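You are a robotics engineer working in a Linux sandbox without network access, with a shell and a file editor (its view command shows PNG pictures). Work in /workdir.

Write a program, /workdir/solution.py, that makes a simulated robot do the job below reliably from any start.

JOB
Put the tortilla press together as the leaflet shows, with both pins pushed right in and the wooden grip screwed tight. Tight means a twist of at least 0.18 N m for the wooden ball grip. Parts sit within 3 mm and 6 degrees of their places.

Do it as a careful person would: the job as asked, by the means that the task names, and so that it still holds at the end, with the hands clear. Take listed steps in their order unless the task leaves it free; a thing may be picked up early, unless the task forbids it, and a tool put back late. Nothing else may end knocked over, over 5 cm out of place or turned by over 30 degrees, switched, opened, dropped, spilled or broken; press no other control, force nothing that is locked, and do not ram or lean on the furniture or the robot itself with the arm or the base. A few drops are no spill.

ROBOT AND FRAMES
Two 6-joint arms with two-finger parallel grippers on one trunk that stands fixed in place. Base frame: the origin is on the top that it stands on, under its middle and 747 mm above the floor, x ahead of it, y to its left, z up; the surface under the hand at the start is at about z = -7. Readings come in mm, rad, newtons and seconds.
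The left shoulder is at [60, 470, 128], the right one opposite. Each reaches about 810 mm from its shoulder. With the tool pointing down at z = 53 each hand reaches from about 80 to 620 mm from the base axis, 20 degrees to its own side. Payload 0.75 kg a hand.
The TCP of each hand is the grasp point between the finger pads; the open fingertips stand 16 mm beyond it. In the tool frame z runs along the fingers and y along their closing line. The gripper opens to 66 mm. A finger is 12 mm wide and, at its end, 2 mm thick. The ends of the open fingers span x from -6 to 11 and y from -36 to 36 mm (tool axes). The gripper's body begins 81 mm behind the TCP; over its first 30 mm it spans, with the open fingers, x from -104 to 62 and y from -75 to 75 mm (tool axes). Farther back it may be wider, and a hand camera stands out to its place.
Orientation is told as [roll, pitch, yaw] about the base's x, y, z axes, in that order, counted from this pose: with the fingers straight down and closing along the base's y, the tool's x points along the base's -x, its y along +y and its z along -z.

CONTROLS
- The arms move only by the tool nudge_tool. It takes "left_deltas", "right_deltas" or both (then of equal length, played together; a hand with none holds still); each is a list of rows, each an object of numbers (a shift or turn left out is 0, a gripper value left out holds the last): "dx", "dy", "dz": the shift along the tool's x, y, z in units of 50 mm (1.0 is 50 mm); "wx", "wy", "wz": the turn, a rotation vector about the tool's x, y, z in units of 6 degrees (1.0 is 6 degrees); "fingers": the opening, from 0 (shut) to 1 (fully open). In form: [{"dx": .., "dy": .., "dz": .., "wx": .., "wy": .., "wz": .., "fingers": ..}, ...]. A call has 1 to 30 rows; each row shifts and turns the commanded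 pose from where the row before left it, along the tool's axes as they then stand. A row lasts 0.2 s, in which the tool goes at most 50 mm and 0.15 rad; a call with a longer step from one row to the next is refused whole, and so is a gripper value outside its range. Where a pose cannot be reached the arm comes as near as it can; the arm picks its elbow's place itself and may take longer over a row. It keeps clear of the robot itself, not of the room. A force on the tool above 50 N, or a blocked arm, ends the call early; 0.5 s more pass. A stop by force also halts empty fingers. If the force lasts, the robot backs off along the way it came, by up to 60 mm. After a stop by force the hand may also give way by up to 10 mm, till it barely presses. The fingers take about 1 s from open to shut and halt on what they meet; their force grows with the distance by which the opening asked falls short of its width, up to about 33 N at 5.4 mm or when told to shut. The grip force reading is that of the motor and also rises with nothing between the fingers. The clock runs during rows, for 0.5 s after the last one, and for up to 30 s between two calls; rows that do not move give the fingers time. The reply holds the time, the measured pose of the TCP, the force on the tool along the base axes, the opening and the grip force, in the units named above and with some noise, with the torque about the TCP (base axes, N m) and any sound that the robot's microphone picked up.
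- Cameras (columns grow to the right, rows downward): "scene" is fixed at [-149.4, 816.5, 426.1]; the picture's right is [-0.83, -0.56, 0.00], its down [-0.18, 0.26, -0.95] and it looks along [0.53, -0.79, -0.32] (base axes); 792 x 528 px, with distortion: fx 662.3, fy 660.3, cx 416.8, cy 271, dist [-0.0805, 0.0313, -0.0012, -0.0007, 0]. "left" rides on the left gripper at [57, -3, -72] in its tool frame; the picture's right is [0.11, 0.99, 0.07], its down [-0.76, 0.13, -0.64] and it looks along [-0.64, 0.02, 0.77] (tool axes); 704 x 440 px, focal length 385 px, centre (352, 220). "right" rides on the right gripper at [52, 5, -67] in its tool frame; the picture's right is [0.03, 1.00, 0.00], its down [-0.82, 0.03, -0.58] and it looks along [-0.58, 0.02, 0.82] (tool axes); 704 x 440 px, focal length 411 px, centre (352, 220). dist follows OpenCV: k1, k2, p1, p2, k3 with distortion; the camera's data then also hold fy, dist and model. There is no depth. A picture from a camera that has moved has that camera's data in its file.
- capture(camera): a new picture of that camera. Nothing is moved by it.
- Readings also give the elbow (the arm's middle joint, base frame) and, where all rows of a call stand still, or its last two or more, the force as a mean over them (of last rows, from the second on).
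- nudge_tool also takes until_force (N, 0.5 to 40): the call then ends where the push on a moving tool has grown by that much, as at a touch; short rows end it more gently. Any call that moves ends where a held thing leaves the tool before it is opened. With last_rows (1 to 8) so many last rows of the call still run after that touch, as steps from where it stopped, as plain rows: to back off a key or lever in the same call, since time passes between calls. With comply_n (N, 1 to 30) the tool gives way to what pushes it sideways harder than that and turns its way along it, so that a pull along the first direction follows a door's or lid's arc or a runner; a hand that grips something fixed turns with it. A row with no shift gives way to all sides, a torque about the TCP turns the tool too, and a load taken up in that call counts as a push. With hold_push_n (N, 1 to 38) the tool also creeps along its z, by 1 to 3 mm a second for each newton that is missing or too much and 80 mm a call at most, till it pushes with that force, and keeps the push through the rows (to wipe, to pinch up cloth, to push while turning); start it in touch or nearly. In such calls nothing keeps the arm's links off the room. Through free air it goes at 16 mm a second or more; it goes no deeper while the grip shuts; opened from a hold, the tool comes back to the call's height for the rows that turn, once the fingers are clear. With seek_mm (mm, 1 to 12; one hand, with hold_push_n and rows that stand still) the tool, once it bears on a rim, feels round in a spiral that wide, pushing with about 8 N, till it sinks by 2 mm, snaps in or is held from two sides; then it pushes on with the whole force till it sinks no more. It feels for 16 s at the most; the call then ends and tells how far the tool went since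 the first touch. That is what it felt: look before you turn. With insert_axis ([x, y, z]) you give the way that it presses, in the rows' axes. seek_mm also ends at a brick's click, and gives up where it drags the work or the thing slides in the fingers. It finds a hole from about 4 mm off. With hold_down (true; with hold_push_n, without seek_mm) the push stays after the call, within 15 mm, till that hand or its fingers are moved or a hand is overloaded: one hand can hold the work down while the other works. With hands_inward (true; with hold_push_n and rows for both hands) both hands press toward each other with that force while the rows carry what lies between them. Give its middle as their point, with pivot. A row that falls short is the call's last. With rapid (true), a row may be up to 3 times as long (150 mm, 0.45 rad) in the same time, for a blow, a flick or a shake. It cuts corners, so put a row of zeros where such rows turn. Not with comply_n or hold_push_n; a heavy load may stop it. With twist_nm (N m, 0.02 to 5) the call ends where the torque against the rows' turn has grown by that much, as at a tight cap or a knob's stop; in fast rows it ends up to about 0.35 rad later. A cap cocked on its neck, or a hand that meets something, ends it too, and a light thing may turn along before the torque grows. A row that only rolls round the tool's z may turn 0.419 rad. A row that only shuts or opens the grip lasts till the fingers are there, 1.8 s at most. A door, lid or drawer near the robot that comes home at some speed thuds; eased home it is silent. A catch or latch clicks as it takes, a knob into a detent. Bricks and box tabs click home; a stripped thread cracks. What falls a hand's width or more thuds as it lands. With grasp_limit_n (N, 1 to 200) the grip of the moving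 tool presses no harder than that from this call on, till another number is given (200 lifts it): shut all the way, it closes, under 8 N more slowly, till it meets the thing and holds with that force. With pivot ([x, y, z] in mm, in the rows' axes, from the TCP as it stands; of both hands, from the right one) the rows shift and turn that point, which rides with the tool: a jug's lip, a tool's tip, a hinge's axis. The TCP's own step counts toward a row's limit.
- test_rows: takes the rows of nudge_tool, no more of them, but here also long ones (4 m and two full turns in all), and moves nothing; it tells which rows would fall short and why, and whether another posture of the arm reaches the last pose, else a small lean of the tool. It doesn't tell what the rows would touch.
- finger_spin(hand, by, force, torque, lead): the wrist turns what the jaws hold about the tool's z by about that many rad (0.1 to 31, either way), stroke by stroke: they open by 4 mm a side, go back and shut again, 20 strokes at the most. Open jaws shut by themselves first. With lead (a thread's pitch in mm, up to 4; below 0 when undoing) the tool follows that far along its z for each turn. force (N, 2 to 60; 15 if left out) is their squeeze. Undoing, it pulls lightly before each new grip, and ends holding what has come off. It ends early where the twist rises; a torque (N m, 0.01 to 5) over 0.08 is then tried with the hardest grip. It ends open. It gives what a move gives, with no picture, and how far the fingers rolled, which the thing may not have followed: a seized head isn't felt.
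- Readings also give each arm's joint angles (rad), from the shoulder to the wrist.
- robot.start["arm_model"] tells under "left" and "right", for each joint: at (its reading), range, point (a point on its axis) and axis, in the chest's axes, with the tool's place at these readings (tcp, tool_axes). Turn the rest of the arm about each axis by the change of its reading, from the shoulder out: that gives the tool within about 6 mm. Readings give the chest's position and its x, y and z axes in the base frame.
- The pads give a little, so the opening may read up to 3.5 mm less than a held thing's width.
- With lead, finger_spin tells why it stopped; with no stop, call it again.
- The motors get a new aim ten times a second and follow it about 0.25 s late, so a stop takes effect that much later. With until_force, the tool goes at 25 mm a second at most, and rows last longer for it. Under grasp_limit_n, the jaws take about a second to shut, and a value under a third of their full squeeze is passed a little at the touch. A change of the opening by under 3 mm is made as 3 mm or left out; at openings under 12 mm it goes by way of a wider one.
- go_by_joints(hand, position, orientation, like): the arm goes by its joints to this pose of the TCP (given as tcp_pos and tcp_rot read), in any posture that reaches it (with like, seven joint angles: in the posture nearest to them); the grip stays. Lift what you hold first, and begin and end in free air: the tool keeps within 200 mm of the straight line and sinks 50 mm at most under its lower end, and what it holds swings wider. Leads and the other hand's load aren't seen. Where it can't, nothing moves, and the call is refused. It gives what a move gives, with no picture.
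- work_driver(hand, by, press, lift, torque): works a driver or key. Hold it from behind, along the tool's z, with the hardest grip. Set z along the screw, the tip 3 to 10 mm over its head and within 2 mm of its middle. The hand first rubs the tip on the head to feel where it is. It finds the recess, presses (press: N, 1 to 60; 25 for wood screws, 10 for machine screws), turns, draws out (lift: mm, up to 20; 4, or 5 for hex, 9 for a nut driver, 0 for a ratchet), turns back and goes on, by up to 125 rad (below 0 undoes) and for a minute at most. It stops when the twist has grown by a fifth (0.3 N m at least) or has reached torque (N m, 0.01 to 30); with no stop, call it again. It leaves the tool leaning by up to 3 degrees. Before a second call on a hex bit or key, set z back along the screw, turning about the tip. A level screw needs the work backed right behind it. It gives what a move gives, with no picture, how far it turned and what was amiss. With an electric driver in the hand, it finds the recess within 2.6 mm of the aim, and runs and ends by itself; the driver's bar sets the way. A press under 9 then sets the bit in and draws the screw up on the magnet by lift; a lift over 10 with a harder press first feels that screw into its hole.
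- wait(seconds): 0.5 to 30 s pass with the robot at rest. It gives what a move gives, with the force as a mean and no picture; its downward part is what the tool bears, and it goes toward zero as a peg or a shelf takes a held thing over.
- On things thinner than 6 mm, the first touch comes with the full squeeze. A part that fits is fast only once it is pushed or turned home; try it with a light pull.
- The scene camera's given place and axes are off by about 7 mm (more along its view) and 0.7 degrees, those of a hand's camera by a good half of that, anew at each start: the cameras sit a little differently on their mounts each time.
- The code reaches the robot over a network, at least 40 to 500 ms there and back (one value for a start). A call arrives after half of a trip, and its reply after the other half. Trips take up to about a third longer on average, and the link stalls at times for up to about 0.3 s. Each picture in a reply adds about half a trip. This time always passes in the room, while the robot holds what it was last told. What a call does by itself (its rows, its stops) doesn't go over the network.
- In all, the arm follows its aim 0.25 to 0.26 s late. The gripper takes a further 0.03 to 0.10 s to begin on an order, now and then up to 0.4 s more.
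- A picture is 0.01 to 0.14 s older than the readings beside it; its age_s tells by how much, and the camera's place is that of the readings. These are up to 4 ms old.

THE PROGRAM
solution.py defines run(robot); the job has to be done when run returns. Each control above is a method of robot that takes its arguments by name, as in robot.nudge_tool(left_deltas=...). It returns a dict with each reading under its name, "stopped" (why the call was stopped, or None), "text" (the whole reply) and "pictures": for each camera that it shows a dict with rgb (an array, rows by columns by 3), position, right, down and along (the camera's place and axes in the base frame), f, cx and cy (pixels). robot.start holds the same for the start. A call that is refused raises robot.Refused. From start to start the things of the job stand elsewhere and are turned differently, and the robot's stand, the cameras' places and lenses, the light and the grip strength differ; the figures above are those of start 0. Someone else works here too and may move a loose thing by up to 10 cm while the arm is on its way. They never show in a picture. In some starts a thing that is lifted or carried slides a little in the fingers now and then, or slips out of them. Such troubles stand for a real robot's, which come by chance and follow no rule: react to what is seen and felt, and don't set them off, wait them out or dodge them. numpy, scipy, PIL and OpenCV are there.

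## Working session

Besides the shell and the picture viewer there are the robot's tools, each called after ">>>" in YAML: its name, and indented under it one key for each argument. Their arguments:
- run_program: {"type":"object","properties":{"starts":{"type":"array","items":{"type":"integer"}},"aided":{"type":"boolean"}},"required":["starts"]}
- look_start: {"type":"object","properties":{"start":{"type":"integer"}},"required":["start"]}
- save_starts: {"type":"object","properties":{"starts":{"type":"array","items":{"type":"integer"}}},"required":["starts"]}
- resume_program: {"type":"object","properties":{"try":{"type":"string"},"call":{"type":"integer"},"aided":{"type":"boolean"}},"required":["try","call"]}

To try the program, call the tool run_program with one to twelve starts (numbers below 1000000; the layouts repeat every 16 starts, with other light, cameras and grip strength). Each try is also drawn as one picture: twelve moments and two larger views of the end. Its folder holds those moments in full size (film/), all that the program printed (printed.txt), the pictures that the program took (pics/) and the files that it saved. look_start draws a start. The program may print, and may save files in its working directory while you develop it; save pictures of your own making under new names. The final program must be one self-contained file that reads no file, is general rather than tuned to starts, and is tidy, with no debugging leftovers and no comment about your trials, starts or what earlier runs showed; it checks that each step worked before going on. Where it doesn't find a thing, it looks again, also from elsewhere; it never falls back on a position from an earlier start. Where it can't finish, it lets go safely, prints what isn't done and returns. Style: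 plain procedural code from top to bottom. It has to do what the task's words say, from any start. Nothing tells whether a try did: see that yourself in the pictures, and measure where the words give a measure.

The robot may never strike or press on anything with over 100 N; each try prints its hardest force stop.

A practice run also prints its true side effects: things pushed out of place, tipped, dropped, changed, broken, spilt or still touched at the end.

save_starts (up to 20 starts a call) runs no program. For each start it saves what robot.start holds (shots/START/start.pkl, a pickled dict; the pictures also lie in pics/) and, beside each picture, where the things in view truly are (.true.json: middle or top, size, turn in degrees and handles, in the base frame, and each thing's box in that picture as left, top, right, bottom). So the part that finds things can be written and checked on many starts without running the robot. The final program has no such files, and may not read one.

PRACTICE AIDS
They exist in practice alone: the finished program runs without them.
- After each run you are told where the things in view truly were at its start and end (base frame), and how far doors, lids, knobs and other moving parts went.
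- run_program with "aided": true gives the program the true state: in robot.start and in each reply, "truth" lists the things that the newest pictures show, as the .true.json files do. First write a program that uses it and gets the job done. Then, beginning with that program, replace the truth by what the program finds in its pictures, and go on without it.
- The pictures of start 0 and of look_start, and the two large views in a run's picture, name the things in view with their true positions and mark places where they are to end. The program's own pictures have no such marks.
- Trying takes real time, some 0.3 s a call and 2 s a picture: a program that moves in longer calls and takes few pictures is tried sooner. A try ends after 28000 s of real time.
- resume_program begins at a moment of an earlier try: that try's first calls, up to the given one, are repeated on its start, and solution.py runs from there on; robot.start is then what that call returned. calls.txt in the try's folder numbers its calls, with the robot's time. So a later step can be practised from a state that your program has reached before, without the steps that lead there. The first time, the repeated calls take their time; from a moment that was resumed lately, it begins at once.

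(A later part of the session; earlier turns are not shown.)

```bash
cd /workdir/dev; cat p3_move.py p4_look.py
```

```text
# ---------------------------------------------------------------- moving

PAD = np.array([2.5, 0, 10])  # the point of the tool at which things are held
STIFFNESS = 1000 * np.array([43, 265, 227, 78, 37, 30])  # N mm per rad
FINGERTIP = np.array([0, 0, 16.4])
HAND_BALLS = np.array([(0, 50, -97, 30), (0, -50, -97, 30), (0, 0, -105, 38), (-75, 0, -108, 33),
                       (45, 0, -85, 22), (0, 0, -150, 40), (0, 0, -200, 40)])
FINGER_BALLS = np.array([(2.5, 1, 11, 5), (2, 4, 0, 9), (0, 9, -15, 14), (-2, 16, -35, 20),
                         (-4, 24, -58, 24)])


def hand_of(name):
    """The hand that a part rides with, or None."""
    while name and name not in HANDS:
        name = W["parent"].get(name)
    return name


def tool_for(name, goal):
    """The pose of the hand that puts what it holds, or itself, at goal."""
    return goal @ inv(where(name)) @ where(hand_of(name))


def part_points(names):
    return np.vstack([np.zeros((0, 3))] + [spot(name, SHAPES[name]["edges"][::4, :3])
                                           for name in names if name in W["est"]])


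def obstacles(*but):
    return part_points(name for name in PARTS if name not in but and not hand_of(name))


def arm_balls(hand, tool, width):
    """Centres and radii of balls that cover fingers, hand and forearm; the last is the elbow."""
    q = joints_for(hand, tool)
    elbow = SHOULDER[hand] + apply(turn(q[0] * Z) @ turn(q[1] * Y), UPPER_ARM)
    centres = apply(tool, np.vstack(both_fingers(FINGER_BALLS[:, :3], width) + [HAND_BALLS[:, :3]]))
    forearm = np.linspace(centres[-1], elbow, 6)[1:]
    return (np.vstack([centres, forearm]),
            np.r_[FINGER_BALLS[:, 3], FINGER_BALLS[:, 3], HAND_BALLS[:, 3], [35] * 5])


def gap_to(points, centres, radii):
    """The least gap between the balls and posts that reach up to the points."""
    apart = centres[:, None] - points
    apart[..., 2] = apart[..., 2].clip(0)
    return (np.linalg.norm(apart, axis=2).min(1, initial=999) - radii).min()


def room_for(hand, tool, width=66):
    """The least gap between an arm and the leaflet, camera pole, wall and other arm."""
    centres, radii = arm_balls(hand, tool, width)
    others, other_radii = arm_balls(OTHER[hand], where(OTHER[hand]), opening(OTHER[hand]))
    gaps = [np.linalg.norm(centres[:, :2], axis=1) - 55, centres[:, 1] + 580,
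            (np.linalg.norm(centres[:, None] - others, axis=2) - other_radii).min(1)]
    if "board" in W:
        gaps.append(W["board size"][0] + 25 + 0.35 * centres[:, 2] - apply(inv(W["board"]), centres)[:, 0])
    return (np.array(gaps) - radii).min()


def rows_along(path):
    steps = [inv(a) @ b for a, b in zip(path, path[1:])]
    return [dict(zip(("dx", "dy", "dz", "wx", "wy", "wz"),
                     np.r_[T[:3, 3] / 50, rotation_of(T) / (6 * DEG)].tolist())) for T in steps]


def nudge(hand, rows, **options):
    """Plays the rows. False if they were stopped."""
    for i in range(0, len(rows), 30):
        stopped = read(W["robot"].nudge_tool(**{hand + "_deltas": rows[i:i + 30]}, **options))["stopped"]
        if stopped:
            W["aim"][hand] = W["joints"][hand]
        for holder, (name, width) in W["held"].items():
            if opening(holder) < 0.45 * width:
                raise Setback(f"the {name} has slipped from the fingers")
        if stopped:
            return False
    return True


def way(hand, q, by, count):
    """Poses of the tool as the joints turn: a straight line if it is short, and never below one."""
    path = [chain(hand, q + t * by)[0] for t in np.linspace(0, 1, count + 1)]
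    for T, straight in zip(path, np.linspace(path[0][:3, 3], path[-1][:3, 3], count + 1)):
        T[:3, 3] = straight if abs(by).max() < 0.45 else [*T[:2, 3], max(T[2, 3], straight[2])]
    return path


def move_joints(hand, by, step=30, share=1.0):
    """Turns the joints, each after taking up that share of the lead which its friction asks for."""
    q, old = W["joints"][hand], W["lead"][hand]
    full = np.where(abs(by) > 1e-6, np.sign(by) * JOINT_LAG, old)
    lead = old + share * (full - old)
    count, excess = 0, 2
    while excess > 1:
        count = max(count + 1, int(count * excess))
        path = way(hand, q + JOINT_SAG + lead, by, count)
        excess = max(max(length(T[:3, 3]) / step, length(rotation_of(T)) / 0.11)
                     for T in (inv(a) @ b for a, b in zip(path, path[1:])))
    path = [chain(hand, q + JOINT_SAG + old)[0]] + path[1 if abs(by).max() < 0.03 else 0:]
    W["aim"][hand] = W["aim"][hand] + lead - old + by
    nudge(hand, rows_along(path))
    went = W["joints"][hand] - q
    lead = np.clip(lead + by - went, -JOINT_LAG, JOINT_LAG)
    W["lead"][hand] = lead + (full - lead) * np.clip(went * np.sign(by) / 0.02, 0, 1)


def move(name, goal, step=30):
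    """Moves a hand, or the part that it holds, to goal or as near as the arm reaches."""
    hand = hand_of(name)
    q = joints_for(hand, tool_for(name, goal))
    q += max(0, JOINT_LOW[2] - 0.05 - q[2]) * np.array([0, -0.5, 1, 0, -0.5, 0])
    by = q.clip(JOINT_LOW - 0.05, JOINT_HIGH + 0.05) - W["joints"][hand]
    by[abs(by) < [0.001, 0.001, 0.002, 0.008, 0.008, 0.008]] = 0
    move_joints(hand, by, step)


def guide(name, goal, slack, lift, step):
    """Moves toward goal and up by lift, without straining against errors within slack."""
    move(name, raised(goal @ pose((inv(goal) @ where(name))[:3, 3].clip(-slack, slack)), lift), step)


def force(hand):
    return np.array(W["reply"][hand + "_ft_force"])


def levers(hand, point):
    """How a point that rides with the hand moves as each joint turns."""
    twists = chain(hand, W["joints"][hand] + W["est"][hand + " joints"])[1]
    return twists[:3] + np.cross(twists[3:].T, point).T


def settle(name, goal, point=ZERO, within=1.0, tries=12):
    """Brings a point of a hand or held part to where goal puts it, with the three big joints."""
    hand, landed = hand_of(name), False
    for _ in range(tries):
        here = apply(where(name), point)
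        miss = point - apply(inv(goal), here)
        landed = landed or force(hand)[2] > 10
        if landed:
            miss -= min(0, miss @ goal[2, :3]) * goal[2, :3]
        if (abs(miss) < within).all():
            return
        miss[abs(miss) < 0.5 * np.array(within)] = 0
        arms = levers(hand, here)[:, :3]
        by = np.linalg.solve(arms, goal[:3, :3] @ miss)
        by[abs(by) * np.linalg.norm(arms, axis=0) < 0.35 * np.min(within)] = 0
        move_joints(hand, np.r_[0.8 * by / max(1, abs(by).max() / 0.06), ZERO], 2, 0.6)


def bear(hand, push):
    """Winds up the soft joints, so that the fingers push harder by about that force."""
    move_joints(hand, levers(hand, apply(where(hand), PAD)).T @ push / STIFFNESS, 6, 0)


def ease(hand):
    """Takes the command back to where the arm is, so that it neither pushes nor springs away."""
    move_joints(hand, (W["joints"][hand] - W["aim"][hand]).clip(-0.2, 0.2), 6, 0)
    W["lead"][hand] = np.zeros(6)


def travel(name, goal):
    """Goes up, over and down to goal, no higher than it takes to pass clear of everything."""
    hand = hand_of(name)
    ends = [where(hand), tool_for(name, goal)]
    load = apply(inv(ends[0]), part_points(part for part in PARTS if hand_of(part) == hand))
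    load = np.vstack([load, *both_fingers(FINGERTIP, opening(hand))])
    posts, plans = obstacles(), []
    for height in (30, 45, 60, 80, 100, 125, 160):
        over = [raised(T, max(0, ground() + height - apply(T, load)[:, 2].min())) for T in ends]
        a, b = (joints_for(hand, T) for T in over)
        gap = min(min(gap_to(posts, apply(T, load), 0), room_for(hand, T, opening(hand)) + 8,
                      gap_to(posts, *arm_balls(hand, T, opening(hand))),
                      apply(T, load)[:, 2].min() - ground() - 10) for T in way(hand, a, b - a, 14))
        plans.append((min(gap, 15) - 0.02 * height, over))
        if gap > 15:
            break
    over = max(plans, key=itemgetter(0))[1]
    if over[0][2, 3] > ends[0][2, 3] + 2:
        move(hand, over[0], 20)
    move(hand, over[1], 22 if len(load) > 2 else 35)
    if over[1][2, 3] > ends[1][2, 3] + 2:
        move(hand, ends[1], 15)
    W["aim"][hand] = W["joints"][hand] + W["lead"][hand]


def fingers(hand, width, **options):
    nudge(hand, [{"fingers": float(np.clip(width / 66, 0, 1))}, {}], **options)


def press_on(hand, goal, *pushes):
    """Sets the shut fingers down at goal, and bears on with each (sideways, downward) force in turn."""
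    fingers(hand, 4)
    travel(hand, raised(goal, 15))
    settle(hand, raised(goal, 6), FINGERTIP, 2.5, 4)
    settle(hand, raised(goal, -3), FINGERTIP, (4, 4, 2), 1)
    for sideways, down in pushes:
        bear(hand, sideways - (down - force(hand)[2]) * Z)
    note('pressing', apply(inv(goal) @ where(hand), FINGERTIP) - FINGERTIP, force(hand))


def view_pose(hand, target, bearing, dip, distance):
    """The tool's pose from which the camera sees target just off the fingertips."""
    eye = W["est"][hand + " camera"][:3, 3] * [1, 0, 1]
    sight = unit(np.array([16, 0, 16]) - eye)
    T = turn(bearing * Z) @ turn((np.arctan2(-sight[0], sight[2]) + dip + np.pi / 2) * Y)
    return pose(target - apply(T, eye + distance * sight)) @ T


def aim_camera(hand, target, bearing, dip, distance, room=20):
    """Goes as near to the wished view of target as the arm safely can."""
    changes = [(swing, nod, farther) for swing in range(-180, 180, 15)
               for nod in (0, -12, 12, -24, 24, 36) for farther in (0, -30, 40, 90, 150)
               if 12 * DEG < dip + nod * DEG < 85 * DEG]
    posts = obstacles()
    others, radii = arm_balls(OTHER[hand], where(OTHER[hand]), opening(OTHER[hand]))
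    held = [name for name, _ in W["held"].values()]
    for swing, nod, farther in sorted(changes, key=lambda c: length(np.array(c) / (30, 20, 60))):
        goal = view_pose(hand, target, bearing + swing * DEG, dip + nod * DEG, distance + farther)
        sight = np.linspace((goal @ W["est"][hand + " camera"])[:3, 3], target, 12)[:-3, None]
        if (joint_margin(hand, goal) > 0.03 and goal[2, 3] > ground() + 55 and room_for(hand, goal) > room
                and gap_to(posts, *arm_balls(hand, goal, 66)) > 25
                and (np.linalg.norm(sight - others, axis=2) - radii).min() > 5
                and not any(behind(name, where(name), sight[0, 0], target[None])[0] for name in held)):
            travel(hand, goal)
            break
    if opening(hand) < 60:
        fingers(hand, 66)


def look(hand, *view):
    aim_camera(hand, *view)
    return snap(hand)


def park(hand):
    goal = pose((300, 400 * SIDE[hand], 170), np.pi * Y)
    if length(where(hand)[:3, 3] - goal[:3, 3]) > 30:
        travel(hand, goal)
# ---------------------------------------------------------------- looking for a part

# Wide views for the left hand, mirrored for the right: x, y, bearing and dip in degrees.
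WIDE_VIEWS = ((320, 370, -30, 70), (200, 300, -70, 80), (330, 210, -62, 70), (310, 25, -70, 55))
MORE_VIEWS = ((420, 150, -35, 55), (190, 140, -95, 65), (170, 330, -90, 80), (430, 330, -10, 60),
              (330, 510, 10, 70))


def wide_look(hand, x, y, bearing, dip):
    return look(hand, np.array([x, y * SIDE[hand], 0]), bearing * SIDE[hand] * DEG, dip * DEG, 355)


def glimpse(name, shots):
    """Notes roughly where a part lies, without trusting so small a likeness any further."""
    est, cov = dict(W["est"]), W["cov"].copy()
    if not search(name, shots):
        return False
    T, W["est"], W["cov"] = where(name), est, cov
    assume(name, T, 10, 0.05)
    return True


def survey():
    """Looks over the whole table with both hands, and learns how their cameras sit."""
    shots = {}
    for hand in HANDS:
        shots[hand] = [wide_look(hand, *view) for view in WIDE_VIEWS]
        for shot in shots[hand]:
            see(shot, hand)
        learn_colours(hand, shots[hand])
        park(hand)
    find_board(shots["left"] + shots["right"])
    search("base", shots["right"]) or search("base", shots["left"])
    for name in PARTS[1:]:
        glimpse(name, shots[OWNER[name]])
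    for hand in HANDS[::-1]:
        locate("base", hand)
    find_board(shots["left"] + shots["right"])


def look_around(name, hand):
    """Takes wide views until the part shows. Each call goes on with other views than the last."""
    rounds = list(product((hand, OTHER[hand]), (WIDE_VIEWS, MORE_VIEWS)))
    for _ in rounds:
        eye, views = rounds[W["rounds"] % len(rounds)]
        W["rounds"] += 1
        if eye not in W["held"]:
            park(OTHER[eye])
            if glimpse(name, [wide_look(eye, *view) for view in views]):
                return
    raise Setback(f"the {name} is nowhere to be seen")


def locate(name, hand):
    """Measures a part's pose from two sides, and follows it if it isn't where it was."""
    found = name in W["est"]
    for attempt in range(6):
        if not found:
            look_around(name, hand)
        park(OTHER[hand])
        target = middle(name)
        bearing = heading(target - SHOULDER[hand]) + (0, 0.3, 0, -0.3, 0, 0.5)[attempt]
        distance = 240 if name in ("base", "plate") else 195
        shots = [look(hand, target + end * side * where(name)[:3, 1], bearing + side * SIDE[hand] * 35 * DEG,
                      dip * DEG, distance)
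                 for side, dip in ((-1, 42), (1, 58)) for end in ((-85, 85) if name == "lever" else (0,))]
        if name == "base":
            loosen(name, (2, 2, 0), 0.02 * Z)
        found = (name == "base" and all([see(shot, name) for shot in shots])) or search(name, shots, True)
        note('located', name, found, middle(name) - target, where(name)[2, :3], [round(fit(shot, name)[0], 2) for shot in shots])
        if found and length(middle(name) - target) < 45:
            if np.mean([fit(shot, name)[0] > GOOD_FIT for shot in shots]) > 0.7:
                W["rounds"] = 0
                return shots
            found = attempt % 2 == 0
    raise Setback(f"the {name} can't be made out")
```

```bash
cd /workdir/dev; cat p5_take.py
```

```text
# ---------------------------------------------------------------- taking and laying down

TOWARD_STOP = {"plate": 0.8, "lever": -1.2}  # how far behind its hinge an eye is set down


def seat(name):
    """The pose that a part has in the finished press."""
    if name == "grip":
        T = where("lever") @ pose(size() * (STUD_TOP * Y + BOSS_TOP * Z))
        return T @ turn(heading((inv(T) @ where(name))[:3, 0]) * Z)
    if name in PINS:
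        return where("base") @ pose(size() * (HINGE[name] + (EAR_FACE + PIN_SHOULDER) * X), np.pi * Z)
    return where("base") @ pose(size() * (HINGE[name] - EYE[name]))


def miss(name):
    """Where a part's eye, tip or neck is from its place, in the axes that it has there."""
    point = PIN_TIP if name in PINS else EYE.get(name, ZERO)
    return apply(inv(seat(name)), spot(name, point)) - size() * point


def shaft():
    return size() * (PIN_TIP[0] - PIN_SHOULDER)


def engaged(name, within=7):
    """Whether a pin's tip is in its hinge, or the grip's neck over the stud."""
    if name not in W["est"] or (name == "grip" and "lever" not in W["fitted"]):
        return False
    x, y, z = miss(name).tolist()
    if name in PINS:
        return bool(2.5 - shaft() < x < 8 and abs(y) < within and np.hypot(y, z) < min(9, x + shaft()))
    return bool(name == "grip" and np.hypot(x, y) < within and -12 < z < 7)


def grasp(point, yaw, pitch):
    """The tool's pose in a part's axes: from above, leaning back by pitch from the heading yaw."""
    return pose(size() * np.array(point), yaw * DEG * Z) @ turn((180 - pitch) * DEG * Y) @ pose(-PAD)


def grasps_for(name, up):
    """How wide a part is where it is taken from its side up, and the grasps, each with its cost."""
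    if name in PINS:
        return 17.8, [(abs(pitch - 24) / 15, grasp(-X, 0, pitch)) for pitch in (8, 16, 24, 30)]
    if name == "lever" and up[2] < 0.7:
        lying = pose(BAR_MIDDLE * Z, np.sign(up[0]) * np.pi / 2 * Y)
        return 12.9, [(abs(pitch) / 30, lying @ grasp((0, 135, 1.5), yaw, pitch))
                      for yaw in (90, -90) for pitch in (0, 15, -15)]
    if name in EYE:
        width, point, toward_eye = ((11.2, (0, 6, 18.9), 90) if name == "plate"
                                    else (13.2, (0, 108, -0.5), -90))
        return width, [(abs(pitch) / 30 + (yaw != toward_eye), grasp(point, yaw, pitch))
                       for yaw in (90, -90) for pitch in (0, 15, 30, -15, -30)]
    if up[2] > 0.7:
        return 31.4, [(0, grasp(21 * Z, yaw, 0) @ pose(1.5 * X)) for yaw in range(0, 360, 20)]
    if up[2] < -0.85:
        return 20.4, [(0, turn(np.pi * X) @ grasp(-5 * Z, yaw, 0)) for yaw in range(0, 360, 20)]
    lying = turn(heading(up) * Z) @ pose(3 * Z, np.pi / 2 * Y)
    return 20.4, [(0, lying @ grasp(ZERO, yaw, 0)) for yaw in (0, 180)]


def strain(hand, tool, width, posts):
    """Near zero for a pose that the arm takes with ease, and the more the tighter it gets."""
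    return (30 * max(0, 0.15 - joint_margin(hand, tool, raised(tool, 40)))
            + 0.2 * max(0, 12 - room_for(hand, tool, width))
            + 0.4 * max(0, 3 - gap_to(posts, *arm_balls(hand, tool, width)))
            + 0.02 * abs(joints_for(hand, tool)[5]))


def close_on(name, hand, hold, width, away=Z, gap=7):
    """Closes the fingers on a part that is so wide, coming from the side away. If a finger lands
    on something next to the part, they come again closer to it; a pin rolls aside for them."""
    width *= size()
    for gaps in ((gap, gap), (gap - 4.5, gap - 4.5), (-2.5, 9), (9, -2.5))[:4 if name in PINS else 2]:
        travel(hand, pose(45 * away) @ where(name) @ hold)
        loosen(name, 1, 0.01 * Z)
        if not see(snap(hand), name):
            raise Setback(f"the {name} is no longer where it was")
        fingers(hand, width + sum(gaps))
        goal = where(name) @ hold @ pose((gaps[0] - gaps[1]) / 2 * Y)
        move(hand, pose(18 * away) @ goal, 8)
        for distance in (15, 10, 5, 0):
            settle(hand, pose(distance * away) @ goal, PAD, 2.5 if distance and min(gaps) > 3 else 1.3, 4)
        if (apply(where(hand), PAD) - apply(goal, PAD)) @ away < 4:
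            break
        note('blocked', gaps, apply(where(hand), PAD) - apply(goal, PAD), force(hand))
        ease(hand)
    before = inv(where(hand)) @ where(name)
    fingers(hand, 0, grasp_limit_n=200)
    note('closed on', name, round(opening(hand) - width, 1), apply(before @ hold, PAD) - PAD)
    if not -4.5 < opening(hand) - width < 2.5:
        fingers(hand, width + 14)
        if name in EYE and name not in W["fitted"]:
            del W["est"][name]
        raise Setback(f"the fingers have missed the {name}")
    pad, across = apply(before @ hold, PAD), (before @ hold)[:3, 1]
    return pose(pad * [1, 0, 1], np.cross(across, Y)) @ pose(-pad) @ before


def loosen_in_hand(name, shift, swing):
    """Allows for a held part having slid between the pads, and swung about them."""
    T = inv(W["est"][name]) @ pose(PAD)
    R = T[:3, :3]
    root = (np.block([[R, np.cross(T[:3, 3], R.T).T], [0 * R, R]])
            * [shift, shift / 3, shift, swing / 2, swing, swing / 3])
    W["cov"][SLOT[name], SLOT[name]] += root @ root.T


def note_held(name, hand, in_hand):
    assume(name, in_hand, 0, 0, hand)
    loosen_in_hand(name, 1.5, 0.04)
    W["held"][hand] = name, opening(hand)


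def see_held(name, shots):
    """Fits a held part to the pictures, allowing for a bigger slide if a small one won't do."""
    for shift, swing in ((0, 0), (4, 0.15)):
        loosen_in_hand(name, shift, swing)
        if any([see(shot, name) for shot in shots]):
            return True
    return False


def upright(name):
    return name in PINS or name not in W["est"] or bool(where(name)[2, 2] > 0.7)


def taker(name):
    """The hand that picks a part up: its usual one, unless the other is much nearer."""
    if name not in W["est"]:
        return OWNER[name]
    return min(HANDS, key=lambda hand: length(middle(name) - SHOULDER[hand])
               - (hand == OWNER[name]) * (250 if name in PINS else 40))


def worker(name):
    """The hand that fits a part. One that isn't upright is turned by passing it to the other hand."""
    hand = hand_of(name) or taker(name)
    return hand if upright(name) else OTHER[hand]


def hand_over(name):
    giver, plans = hand_of(name), []
    hand, (width, grasps) = OTHER[giver], grasps_for(name, Z)
    if name != "grip":
        grasps = [(cost + strain(hand, seat(name) @ hold, 30, obstacles(*PARTS)), hold)
                  for cost, hold in grasps]
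    for tilt, spin, (cost, hold) in product((45, 90), range(0, 360, 15), grasps):
        T = (pose((290, 0, 250), SIDE[giver] * tilt * DEG * X) @ turn(spin * DEG * Z)
             @ pose(-size() * MIDDLE[name]))
        tools = {giver: tool_for(name, T), hand: T @ hold}
        (a, a_radii), (b, b_radii) = (arm_balls(arm, tool, 40) for arm, tool in tools.items())
        gap = (np.linalg.norm(a[:, None] - b, axis=2) - a_radii[:, None] - b_radii).min()
        plans.append((min(gap, 12) / 8 - cost / 2 + sum(
            8 * min(joint_margin(arm, tool), 0.3) - 0.05 * abs(joints_for(arm, tool)[5])
            for arm, tool in tools.items()), T, hold))
    _, goal, hold = max(plans, key=itemgetter(0))
    move(giver, raised(where(giver), 110), 20)
    travel(name, goal)
    fingers(hand, 66)
    travel(hand, where(name) @ pose(80 * Z) @ hold)
    loosen_in_hand(name, 1, 0.05)
    see_held(name, [snap(eye) for eye in (giver, hand)])
    in_hand = close_on(name, hand, hold, width, where(name)[:3, 2])
    del W["held"][giver]
    note_held(name, hand, in_hand)
    fingers(giver, opening(giver) + 26)
    move(giver, where(giver) @ pose(-70 * Z), 12)
    park(giver)
    see_held(name, [snap(hand)])
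    mark('handed over')


def take(name):
    """Grasps a part so that it can be brought to its place, and lifts it if it lies loose."""
    hand = taker(name)
    park(OTHER[hand])
    (width, grasps), posts = grasps_for(name, where(name)[2, :3]), obstacles(name)
    ends = [(where(name), posts)] + [(seat(name), posts[:0])] * (name != "grip" and upright(name))
    hold = min(grasps, key=lambda g: g[0] + sum(strain(hand, T @ g[1], width + 14, near)
                                                for T, near in ends))[1]
    W["taken from"] = where(name)
    note_held(name, hand, close_on(name, hand, hold, width))
    if not engaged(name):
        move(hand, raised(where(hand), 30), 10)
    see_held(name, [snap(hand)])
    mark(name + ' held')
    if not upright(name):
        hand_over(name)
    return hand_of(name)


def let_go(hand):
    """Opens the fingers, if they hold a part, and lifts the hand clear."""
    if hand in W["held"]:
        name, width = W["held"].pop(hand)
        attach(name, None)
        loosen(name, 2, SLANT[name] + 0.03 * Z)
        fingers(hand, width + 14)
    move(hand, raised(where(hand), 45), 12)


def see_again(name, shots, shift, swing):
    """Fits a part of the press anew, which may have shifted and swung round by about that much."""
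    loosen(name, shift, swing * Z)
    return any([see(shot, name) for shot in shots])


def watch(name, shift=0.4, swing=0.015, both=False):
    """Measures the held part and the press, with its hand's camera or with both."""
    hand = hand_of(name)
    loosen_in_hand(name, shift, swing)
    shots = [snap(eye) for eye in ((OTHER[hand], hand) if both else (hand,))]
    held, base = see_held(name, shots), see_again("base", shots, (shift, shift, 0), swing / 3)
    if name == "lever":
        see(shots[-1], "plate")
    return held and (see_again("lever", shots, 0.2, swing / 2) if name == "grip" else base)


def look_on(name, hand, inward):
    """Brings the free hand's camera to where it sees the held part meet the press, looking toward
    the middle of the press by that share."""
    target = spot("base", TALL_HINGE + STUD_TOP * Y if name == "grip" else HINGE[name] + 5 * Z)
    ahead = unit(target - SHOULDER[hand])
    if name == "grip":
        aim_camera(hand, target, heading(ahead), 22 * DEG, 240, 55)
    else:
        aim_camera(hand, target, heading(ahead + inward * unit(middle("base") - target)), 42 * DEG, 210)


def bring(name, offset):
    """Carries the held part to that offset from its place, following the press if it has been moved."""
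    eye = OTHER[hand_of(name)]
    for _ in range(3):
        travel(name, seat(name) @ offset)
        if name not in PINS:
            look_on(name, eye, -0.3)
        if watch(name, 2, 0.05, name not in PINS):
            return
        locate("base", eye)
        park(eye)
        if awkwardness(base_state()[None], obstacles(*PARTS), name)[0] > 25:
            break
    raise Setback("the base isn't where it was")


def lower_between_ears(name):
    """Lowers the held part until it lies on the press, with its eye by the stop behind the ears."""
    hand, eye, over = hand_of(name), size() * EYE[name], 17.5 * size() + 4.5
    bring(name, pose((over + 12) * Z))
    look_on(name, OTHER[hand], 0.8)
    watch(name, 0.3, 0.01, True)
    for _ in range(6):
        move(name, raised(seat(name), over), 6)
        settle(name, raised(seat(name), over), eye, (0.5, 1.2, 1.8))
        settle(name, raised(seat(name), 8), eye, (0.5, 1.2, 3.5), 3)
        watch(name, 0.6, 0.04, True)
        note('between', miss(name))
        if length(miss(name)[1:]) < 14 and abs(miss(name)[0]) < 3:
            move(name, raised(seat(name), 4), 3)
            settle(name, seat(name) @ pose((0, TOWARD_STOP[name], 1.5)), eye, (1.5, 0.7, 1.5), 6)
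            ease(hand)
            return
    raise Setback(f"the {name} doesn't go between its ears")


def lies_right(name, shots):
    """Measures the plate or the lever on the base, where it can swing a little to either side."""
    attach(name, "base")
    guesses = [W["est"][name]] + [pose(size() * HINGE[name], swing * DEG * Z) @ pose(-size() * EYE[name])
                                  for swing in (-5, -2.5, 0, 2.5, 5)]
    doubt = (1.5, 1.5, 0.5), (0.005, SLANT[name] / 2, 0.018), "base"
    proof, W["est"], W["cov"] = max((try_pose(name, T, doubt, shots, own, 25)
                                     for T, own in product(guesses, shots)), key=itemgetter(0))
    askew = length(rotation_of(inv(seat(name)) @ where(name)))
    note('lies', name, round(proof), miss(name), rotation_of(inv(seat(name)) @ where(name)) / DEG)
    return proof > 0 and (abs(miss(name)) < (2.5, 3, 2.5)).all() and askew < 5 * DEG


def on_top(name):
    """Whether no later part has been fitted yet."""
    return not W["fitted"] & set(STEPS[STEPS.index(name) + 1:])


def inspect_press(hand):
    """Measures the base, and checks that what lies on it without a pin hasn't shifted."""
    shots = locate("base", hand)
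    for name, pin in (("lever", "second pin"), ("plate", "first pin")):
        if name in W["fitted"] and not lies_right(name, shots) and on_top(name) and not engaged(pin):
            W["fitted"].remove(name)
            raise Setback(f"the {name} has shifted")


def lay(name):
    hand = take(name)
    lower_between_ears(name)
    let_go(hand)
    shots = [snap(eye) for eye in (OTHER[hand], hand)]
    see_again("base", shots, 0.3, 0.003)
    if not lies_right(name, shots):
        raise Setback(f"the {name} doesn't lie in its place")
```

```bash
cd /workdir/dev; cat p6_slide.py p7_pins.py
```

```text
# ---------------------------------------------------------------- making room and reach

# For each step, the point of the base that the hand works at, and how far from its shoulder it may be.
REACH = {"plate": (ZERO, 560), "first pin": (LOW_HINGE + 33 * X, 590), "lever": (ZERO, 560),
         "second pin": (TALL_HINGE + 33 * X, 590), "grip": (TALL_HINGE + STUD_TOP, 547)}
NEAREST = 120  # a hand has room to work from this far ahead of the trunk
FEET_RADIUS = 85


def base_state():
    T = where("base")
    return np.array([*T[:2, 3], heading(T[:3, 0])])


def in_base_axes(states, points):
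    """The points' level coordinates in the axes of a base at each of the states (x, y, yaw)."""
    turned = ((points[:, 0] - states[:, :1] + 1j * (points[:, 1] - states[:, 1:2]))
              * np.exp(-1j * states[:, 2:])) / size()
    return turned.real, turned.imag


def crowding(states, posts):
    """By how many mm a base at each of the states is too near to other parts or the board's edge."""
    x, y = in_base_axes(states, posts)
    gap = np.minimum(np.hypot(x, y) - 81, np.hypot(x, abs(y) - 92) - 30).min(1, initial=99)
    beyond = abs(apply(inv(W["board"]), states * [1, 1, 0])[:, :2]) + 95 * size() - W["board size"]
    return 2 * ((8 - gap).clip(0) + beyond.clip(0).sum(1))


def awkwardness(states, posts, name):
    """By how many mm reach and room fall short for fitting a part. A pin has to go in along the
    arm's reach, where the arm pushes well and gives way sideways. The ears that take the plate
    or the lever must not face away from the hand that looks on."""
    point, reach = REACH[name]
    shoulder = in_base_axes(states, SHOULDER[worker(name)][None])
    x, y = shoulder[0][:, 0] - point[0], shoulder[1][:, 0] - point[1]
    short = (size() * np.hypot(x, y) - reach).clip(0)
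    short += (NEAREST - states[:, 0] + size() * point[1] * np.sin(states[:, 2])).clip(0)
    if name in PINS:
        short += 2 * (abs(np.arctan2(y, x)) / DEG - 12).clip(0)
    if name in EYE:
        x, y = in_base_axes(states, SHOULDER[OTHER[worker(name)]][None])
        short += 2 * (abs(np.arctan2(x, y * np.sign(HINGE[name][1])))[:, 0] / DEG - 132).clip(0)
    if name in ("first pin", "grip"):
        turned = states[:, 2] - heading(W["board"][:3, 0])
        ahead = apply(inv(W["board"]), states * [1, 1, 0])[:, 0] - size() * point[1] * np.sin(turned)
        short += 0.7 * (ahead + 30 - W["board size"][0]).clip(0)
    if name == "first pin":
        x, y = in_base_axes(states, posts[posts[:, 2] > ground() + 12])
        short += np.minimum(45 - abs(x - 68), 28 - abs(y - point[1])).max(1, initial=0)
    return short


def slide_path(change):
    """The base's states along a steady turn about one point, from where it is now."""
    angles = np.linspace(0, change[2] + 1e-6, 9)
    shifts = complex(*change[:2]) * np.expm1(1j * angles) / np.expm1(1j * angles[-1])
    return base_state() + np.c_[shifts.real, shifts.imag, angles]


def skid(changes, handle):
    """By how many mm each slide strays from how the base would trail after the handle by itself.
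    That much the fingers have to force, which twists the handle out of them."""
    angles = changes[:, 2] + 1e-6
    pull = changes @ [1, 1j, 0] * 1j * angles / np.expm1(1j * angles) * np.exp(-1j * base_state()[2])
    return (abs(pull.real + FEET_RADIUS ** 2 * angles / handle[1])
            - 0.25 * np.hypot(abs(pull), FEET_RADIUS * angles)).clip(0)


def drawbacks(states, posts, steps):
    return crowding(states, posts) + sum(weight * awkwardness(states, posts, name)
                                         for weight, name in zip((1.5, 0.5, 0.5, 0.5), steps))


def best_slide(handle, posts, steps):
    changes = np.mgrid[-160:161:10, -200:201:10, -175:180:5].reshape(3, -1).T * [1, 1, DEG]
    effort = 3 * skid(changes, handle) + 0.05 * np.linalg.norm(changes * [1, 1, 80], axis=1)
    likely = np.argsort(effort + drawbacks(base_state() + changes, posts[:0], steps))[:3000]
    costs = effort[likely] + drawbacks(base_state() + changes[likely], posts, steps)
    paths = [(costs[i], slide_path(changes[likely[i]])) for i in np.argsort(costs)[:600]]
    return min(paths, key=lambda path: path[0] + crowding(path[1][1:], posts).max())[1]


def plan_slide(posts, steps, gain):
    """The part, hand, grasp, width and path for the slide that best suits the steps to come, by a
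    free pair of ears or by the pinned lever. None if no slide brings that gain."""
    handles = [("base", 49, HINGE[pin] + Z - X) for pin in PINS if not engaged(pin)]
    handles += [("lever", 13.2, np.array([0, 65, 53]))] * engaged("second pin")
    plans = [(drawbacks(base_state()[None], posts, steps)[0] - gain, None)]
    for name, width, handle in handles:
        states = best_slide(handle, posts, steps)
        path = [pose((x, y, ground()), yaw * Z) for x, y, yaw in states]
        for hand, yaw, pitch in product(HANDS, (90, -90), (0, 20, -20)):
            hold = grasp(handle, yaw, pitch)
            strains = [strain(hand, T @ hold, min(66, width + 20), posts) for T in path]
            flips = abs(np.diff([joints_for(hand, T @ hold)[5] for T in path[:1] + path])) > 2
            costs = drawbacks(states, posts, steps) + 25 * np.maximum.accumulate(strains + 99 * flips) ** 2
            plans += [(costs[end] + abs(pitch) / 5 + (54 - handle[2]) / 5,
                       (name, hand, hold, width, path[1:end + 1])) for end in range(2, 9)]
    return min(plans, key=itemgetter(0))[1]


def steady_board(hand, path):
    """Presses on a bare spot of the board, well away from the path of the press."""
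    x, y, _ = apply(W["board"], (-30, SIDE[hand] * (W["board size"][1] - 70), 0))
    shot = wide_look(hand, x, abs(y), -30, 70)
    plain = shot["tensor"][..., 3] < 4 * np.median(shot["tensor"][..., 3])
    green = np.uint8(from_above(shot, coloured(shot, "green") & plain, ground()) > 0.5)
    bare = CELL * cv2.distanceTransform(cv2.medianBlur(green, 3), cv2.DIST_L2, 5)
    posts, plans = obstacles()[::2], []
    for i, j in 5 * np.argwhere(bare[::5, ::5] > 12):
        at = GRID[i, j] + ground() * Z
        T = pose(at, heading(at - SHOULDER[hand]) * Z) @ turn(np.pi * Y) @ pose(-FINGERTIP)
        apart = min(length(at - stop[:3, 3]) for stop in path)
        plans.append((2 * min(bare[i, j], 35) + min(gap_to(posts, at[None], 0), 65) + min(apart, 260)
                      - 30 * strain(hand, T, 4, posts) - 0.02 * length(at - SHOULDER[hand]), T))
    if not plans:
        raise Setback("there is no bare spot to hold the board at")
    goal = max(plans, key=itemgetter(0))[1]
    note('steady', hand, goal[:3, 3], max(plans, key=itemgetter(0))[0] - 395)
    press_on(hand, goal, (ZERO, 10), (ZERO, 16), (ZERO, 18))


def slide_base(name, hand, hold, width, path):
    """Slides the press along the path, by a grasp on the base or on the lever, while the other hand
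    holds the board. The lever has to take up the play of its hinge first."""
    note('slide', base_state() / [1, 1, DEG], (hand, round(hold[1, 3]), len(path), path[-1][:2, 3], round(heading(path[-1][:3, 0]) / DEG)))
    hinge = inv(where("base")) @ seat(name) if name == "lever" else np.eye(4)
    hold = inv(hinge) @ hold
    aside = apply(inv(where("base")) @ path[-1] @ hinge, hold[:3, 3])[0]
    grasped = hinge @ turn(-np.clip(aside / 60, -0.08, 0.08) * (name == "lever") * Z) @ hold
    park(hand)
    steady_board(OTHER[hand], path)
    close_on(name, hand, hold, width)
    for T in path + path[-1:]:
        guide(hand, T @ grasped, 2 * Z, 1.5, 8)
        if abs(opening(hand) - size() * width) > 5:
            break
    ease(hand)
    T = where(hand) @ inv(grasped)
    assume("base", pose((*T[:2, 3], ground()), heading(T[:3, 0]) * Z), (8, 8, 1), SLANT["base"] + 0.08 * Z)
    fingers(hand, size() * width + 20)
    let_go(hand)
    ease(OTHER[hand])
    let_go(OTHER[hand])
    locate("base", hand)
    inspect_press(OTHER[hand])
    note('slid', base_state() / [1, 1, DEG])


def make_room(name):
    """Slides the press over the board until the hands have reach and room to fit this part. Before
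    the lever covers the last free ears, the steps after it count too. True if a hand had to move."""
    steps = [step for step in STEPS if step not in W["fitted"]]
    loose = [part for part in steps
             if not (engaged(part) or (part in W["est"] and length((middle(part) - middle("base"))[:2]) < 70))]
    for count in range(5):
        if all(awkwardness(base_state()[None], part_points(loose), step)[0] < 12 + 50 * engaged(name)
               for step in steps[:3 if name == "lever" else 1]):
            return count > 0
        for part in EYE:
            if part in loose and part != name and not count:
                locate(part, taker(part))
        plan = plan_slide(part_points(loose)[::2], steps[:1] if name == "plate" else steps, 5 + 6 * count)
        if not plan:
            break
        slide_base(*plan)
    return True


def straighten(name, within):
    """Swings the pinned plate or lever into line with the base. False if it is in line already.
    A lever that has slid off the plate's rib is lifted back on to it."""
    point = np.array((0, -25, 24) if name == "plate" else (0, 155, 1.5))
    aside, _, above = apply(inv(seat(name)), spot(name, point)) - size() * point
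    note('in line', name, aside, above)
    if abs(aside) < within:
        return False
    hand, hold = min(product(HANDS, [grasp(point, yaw, 0) for yaw in (90, -90)]),
                     key=lambda g: strain(g[0], where(name) @ g[1], 30, obstacles(*PARTS)))
    park(OTHER[hand])
    in_hand = close_on(name, hand, hold, 14.5, gap=16 if name == "plate" else 7)
    goal = seat(name) @ inv(in_hand)
    if name == "lever" and above < -2:
        for height, sideways in ((4, 40), (4, 2), (1, 2)):
            settle(hand, raised(goal, height), PAD, (4, sideways, 2), 5)
    settle(hand, goal, PAD, (4, 0.5, 4), 8)
    ease(hand)
    fingers(hand, 36)
    let_go(hand)
    assume(name, inv(where("base")) @ seat(name), 1, 0.015, "base")
    return True


def line_up():
    """Takes up the play of the hinges, so that plate and lever lie along the middle of the base."""
    for _ in range(6):
        inspect_press("right")
        if not (straighten("lever", 6) or straighten("plate", 1.7) or straighten("lever", 1.7)):
            return
    raise Setback("the plate and the lever don't stay in line")
# ---------------------------------------------------------------- the pins

HOLD_DOWN_SPOTS = ((-35, 44), (-45, 38), (-52, 14), (-52, -14))  # between the plate's ribs, y toward the hinge


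def pin_pose(name, out, roll=0):
    """A pin on its hinge's axis, that far short of being right in."""
    return seat(name) @ pose(-out * X, roll * DEG * X)


def feed(name, depth, aim):
    """Feeds the held pin's tip along a line to that depth. It never draws back to correct the
    aim, since the joints lose their way when they turn back."""
    for _ in range(10):
        x, y, z = miss(name) + shaft() * X - aim
        if x > depth or force(hand_of(name)) @ seat(name)[:3, 0] < -15:
            return
        step = 2.5 if not -5 < x < 0 or max(abs(y), abs(z)) < 0.8 else max(0, -z)
        settle(name, pin_pose(name, shaft() - x - step) @ pose(aim), size() * PIN_TIP, (0.5, 0.7, 0.7), 1)


def enter_hinge(name, roll):
    """Aims the held pin's tip at the hole, and a little around it if it meets the rim."""
    bring(name, pose((-shaft() - 20, 0, 3), roll * DEG * X))
    for y, z in ((0, 0.4), (0, 1.3), (0, -0.6), (-0.8, 0.4), (0.8, 0.4), (0, 2.2), (0, 0.4), (0, -1.5)):
        move(name, pin_pose(name, shaft() + 15, roll), 5)
        feed(name, -7.5, (0, y, z))
        watch(name, 0.4, 0.08)
        feed(name, 3.5, (0, y, z))
        seen = watch(name, 1.2, 0.04)
        note('entered', miss(name) + shaft() * X)
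        if seen and engaged(name, 2.5):
            return
    raise Setback(f"the {name} doesn't find its hole")


def watch_in_bore(name):
    """Measures the press and the held pin, knowing that the pin's shaft runs through the near ear."""
    shot = snap(hand_of(name))
    seen = see_again("base", [shot], (1.5, 1.5, 0), 0.013)
    loosen_in_hand(name, 1.5, 0.04)
    if miss(name)[0] + shaft() > 5:
        (pin, pin_basis), (base, base_basis) = (place(part, W["est"], W["joints"]) for part in (name, "base"))
        mouth = spot("base", HINGE[name] + EAR_FACE * X)
        pairs = list(product((apply(pin, apply(inv(pin), mouth) * X), spot(name, PIN_TIP)), base[:3, 1:3].T))
        jacobian = np.array([[*d, *np.cross(p, d)] for p, d in pairs]) @ (pin_basis - base_basis)
        change, W["cov"] = weigh(jacobian, np.array([(mouth - p) @ d for p, d in pairs]), 1 / 0.5 ** 2)
        W["est"] = corrected(W["est"], change)
    return see_held(name, [shot]) and seen


def hold_down(name):
    """Presses on the plate with the free hand, as near to the pin's hinge as there is room: first
    toward the plate's stop, then down and against the pin."""
    hand, plans = OTHER[hand_of(name)], []
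    nearer = pose(miss(name)[0] * seat(name)[:3, 0])
    for (x, y), swing, pitch in product(HOLD_DOWN_SPOTS, range(-50, 51, 10), (35, 42)):
        at = spot("base", (x, y * np.sign(HINGE[name][1]), 30))
        T = (pose(at, (heading(at - SHOULDER[hand]) + swing * DEG) * Z)
             @ turn((180 - pitch) * DEG * Y) @ pose(-FINGERTIP))
        plans.append((min(100 * joint_margin(hand, T), 15) + 0.15 * y - 0.01 * abs(swing)
                      + min(room_for(hand, T, 0), room_for(hand, nearer @ T, 0), 12), T))
    goal = max(plans, key=itemgetter(0))[1]
    note('hold down', apply(inv(where("base")) @ goal, FINGERTIP), round(room_for(hand, nearer @ goal, 0)))
    x, y = where("base")[:3, :2].T
    press_on(hand, goal, (3 * y, 18), (x, 30), (4 * x, 38))


def push_home(name, roll):
    """Pushes the pin on until its head meets the ear. If it sits so tight that it takes the press
    along, the other hand holds the press. If it sticks half way, it is drawn out again.
    The soft arm sinks as it falls behind its command, so it is lifted by as much."""
    hand, helped, stalls, lag = hand_of(name), False, 0, 0
    stood = base_state()
    for _ in range(50):
        before = -miss(name)[0]
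        step = min(before + 3, 4 if stalls or before > shaft() - 18 else 6.5)
        guide(name, pin_pose(name, before - step, roll), 1.2 * (Y + Z), 0.6 * lag, 3)
        seen = watch_in_bore(name)
        out, push = -miss(name)[0], -force(hand) @ seat(name)[:3, 0]
        lag = np.clip(step - before + out, 0, 4)
        stalls = stalls + 1 if before - out < 1 or not seen else 0
        note('  push', miss(name), round(push), base_state() / [1, 1, DEG])
        moved = base_state() - stood
        dragged = abs(wrap(moved[2])) > 2 * DEG or length(moved[:2]) > 6
        stuck = push > 40 or stalls > 8 or (helped and dragged and stalls > 2)
        if (seen and out < 1.6 and stalls + (before < 0.5) > helped) or stuck or abs(miss(name)[1]) > 4:
            break
        if not helped and out > 1.6 and (stalls > 1 or dragged):
            hold_down(name)
            watch_in_bore(name)
            helped, stalls, stood = True, 0, base_state()
    home = engaged(name) and out < 10
    ease(hand)
    for _ in range(0 if home else 5):
        if -miss(name)[0] < shaft() + 3:
            move(name, pin_pose(name, 20 - miss(name)[0], roll), 4)
            watch(name, 3, 0.06)
    if helped:
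        ease(OTHER[hand])
    for arm in [hand] * bool(home) + [OTHER[hand]] * helped:
        let_go(arm)
    return home


def check_pin(name):
    """Looks from above whether the pin's head is against the ear."""
    assume(name, inv(where("base")) @ seat(name), (3, 0.3, 0.3), 0.01, "base")
    hand = taker(name)
    park(OTHER[hand])
    loosen("base", (2, 2, 0), 0.02 * Z)
    for swing in (35, -35):
        target = spot(name, 15 * X)
        shot = look(hand, target, heading(target - SHOULDER[hand]) + swing * DEG, 62 * DEG, 185)
        if see(shot, "base") and see(shot, name):
            note('checked', name, miss(name))
            if -1.6 < miss(name)[0] < 3:
                return
    W["fitted"].discard(name)
    raise Setback(f"the {name} isn't right in")


def set_pin(name):
    hand = take(name)
    roll = min((0, 15, -15, 30, -30), key=lambda roll: abs(roll) / 40 + strain(
        hand, tool_for(name, pin_pose(name, 0, roll)), 17, obstacles(*PARTS)))
    if not engaged(name):
        enter_hinge(name, roll)
    if not push_home(name, roll):
        if not engaged(name) and on_top(name):
            W["fitted"].remove(STEPS[STEPS.index(name) - 1])
        raise Setback(f"the {name} doesn't go through its hinge")
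    check_pin(name)
```

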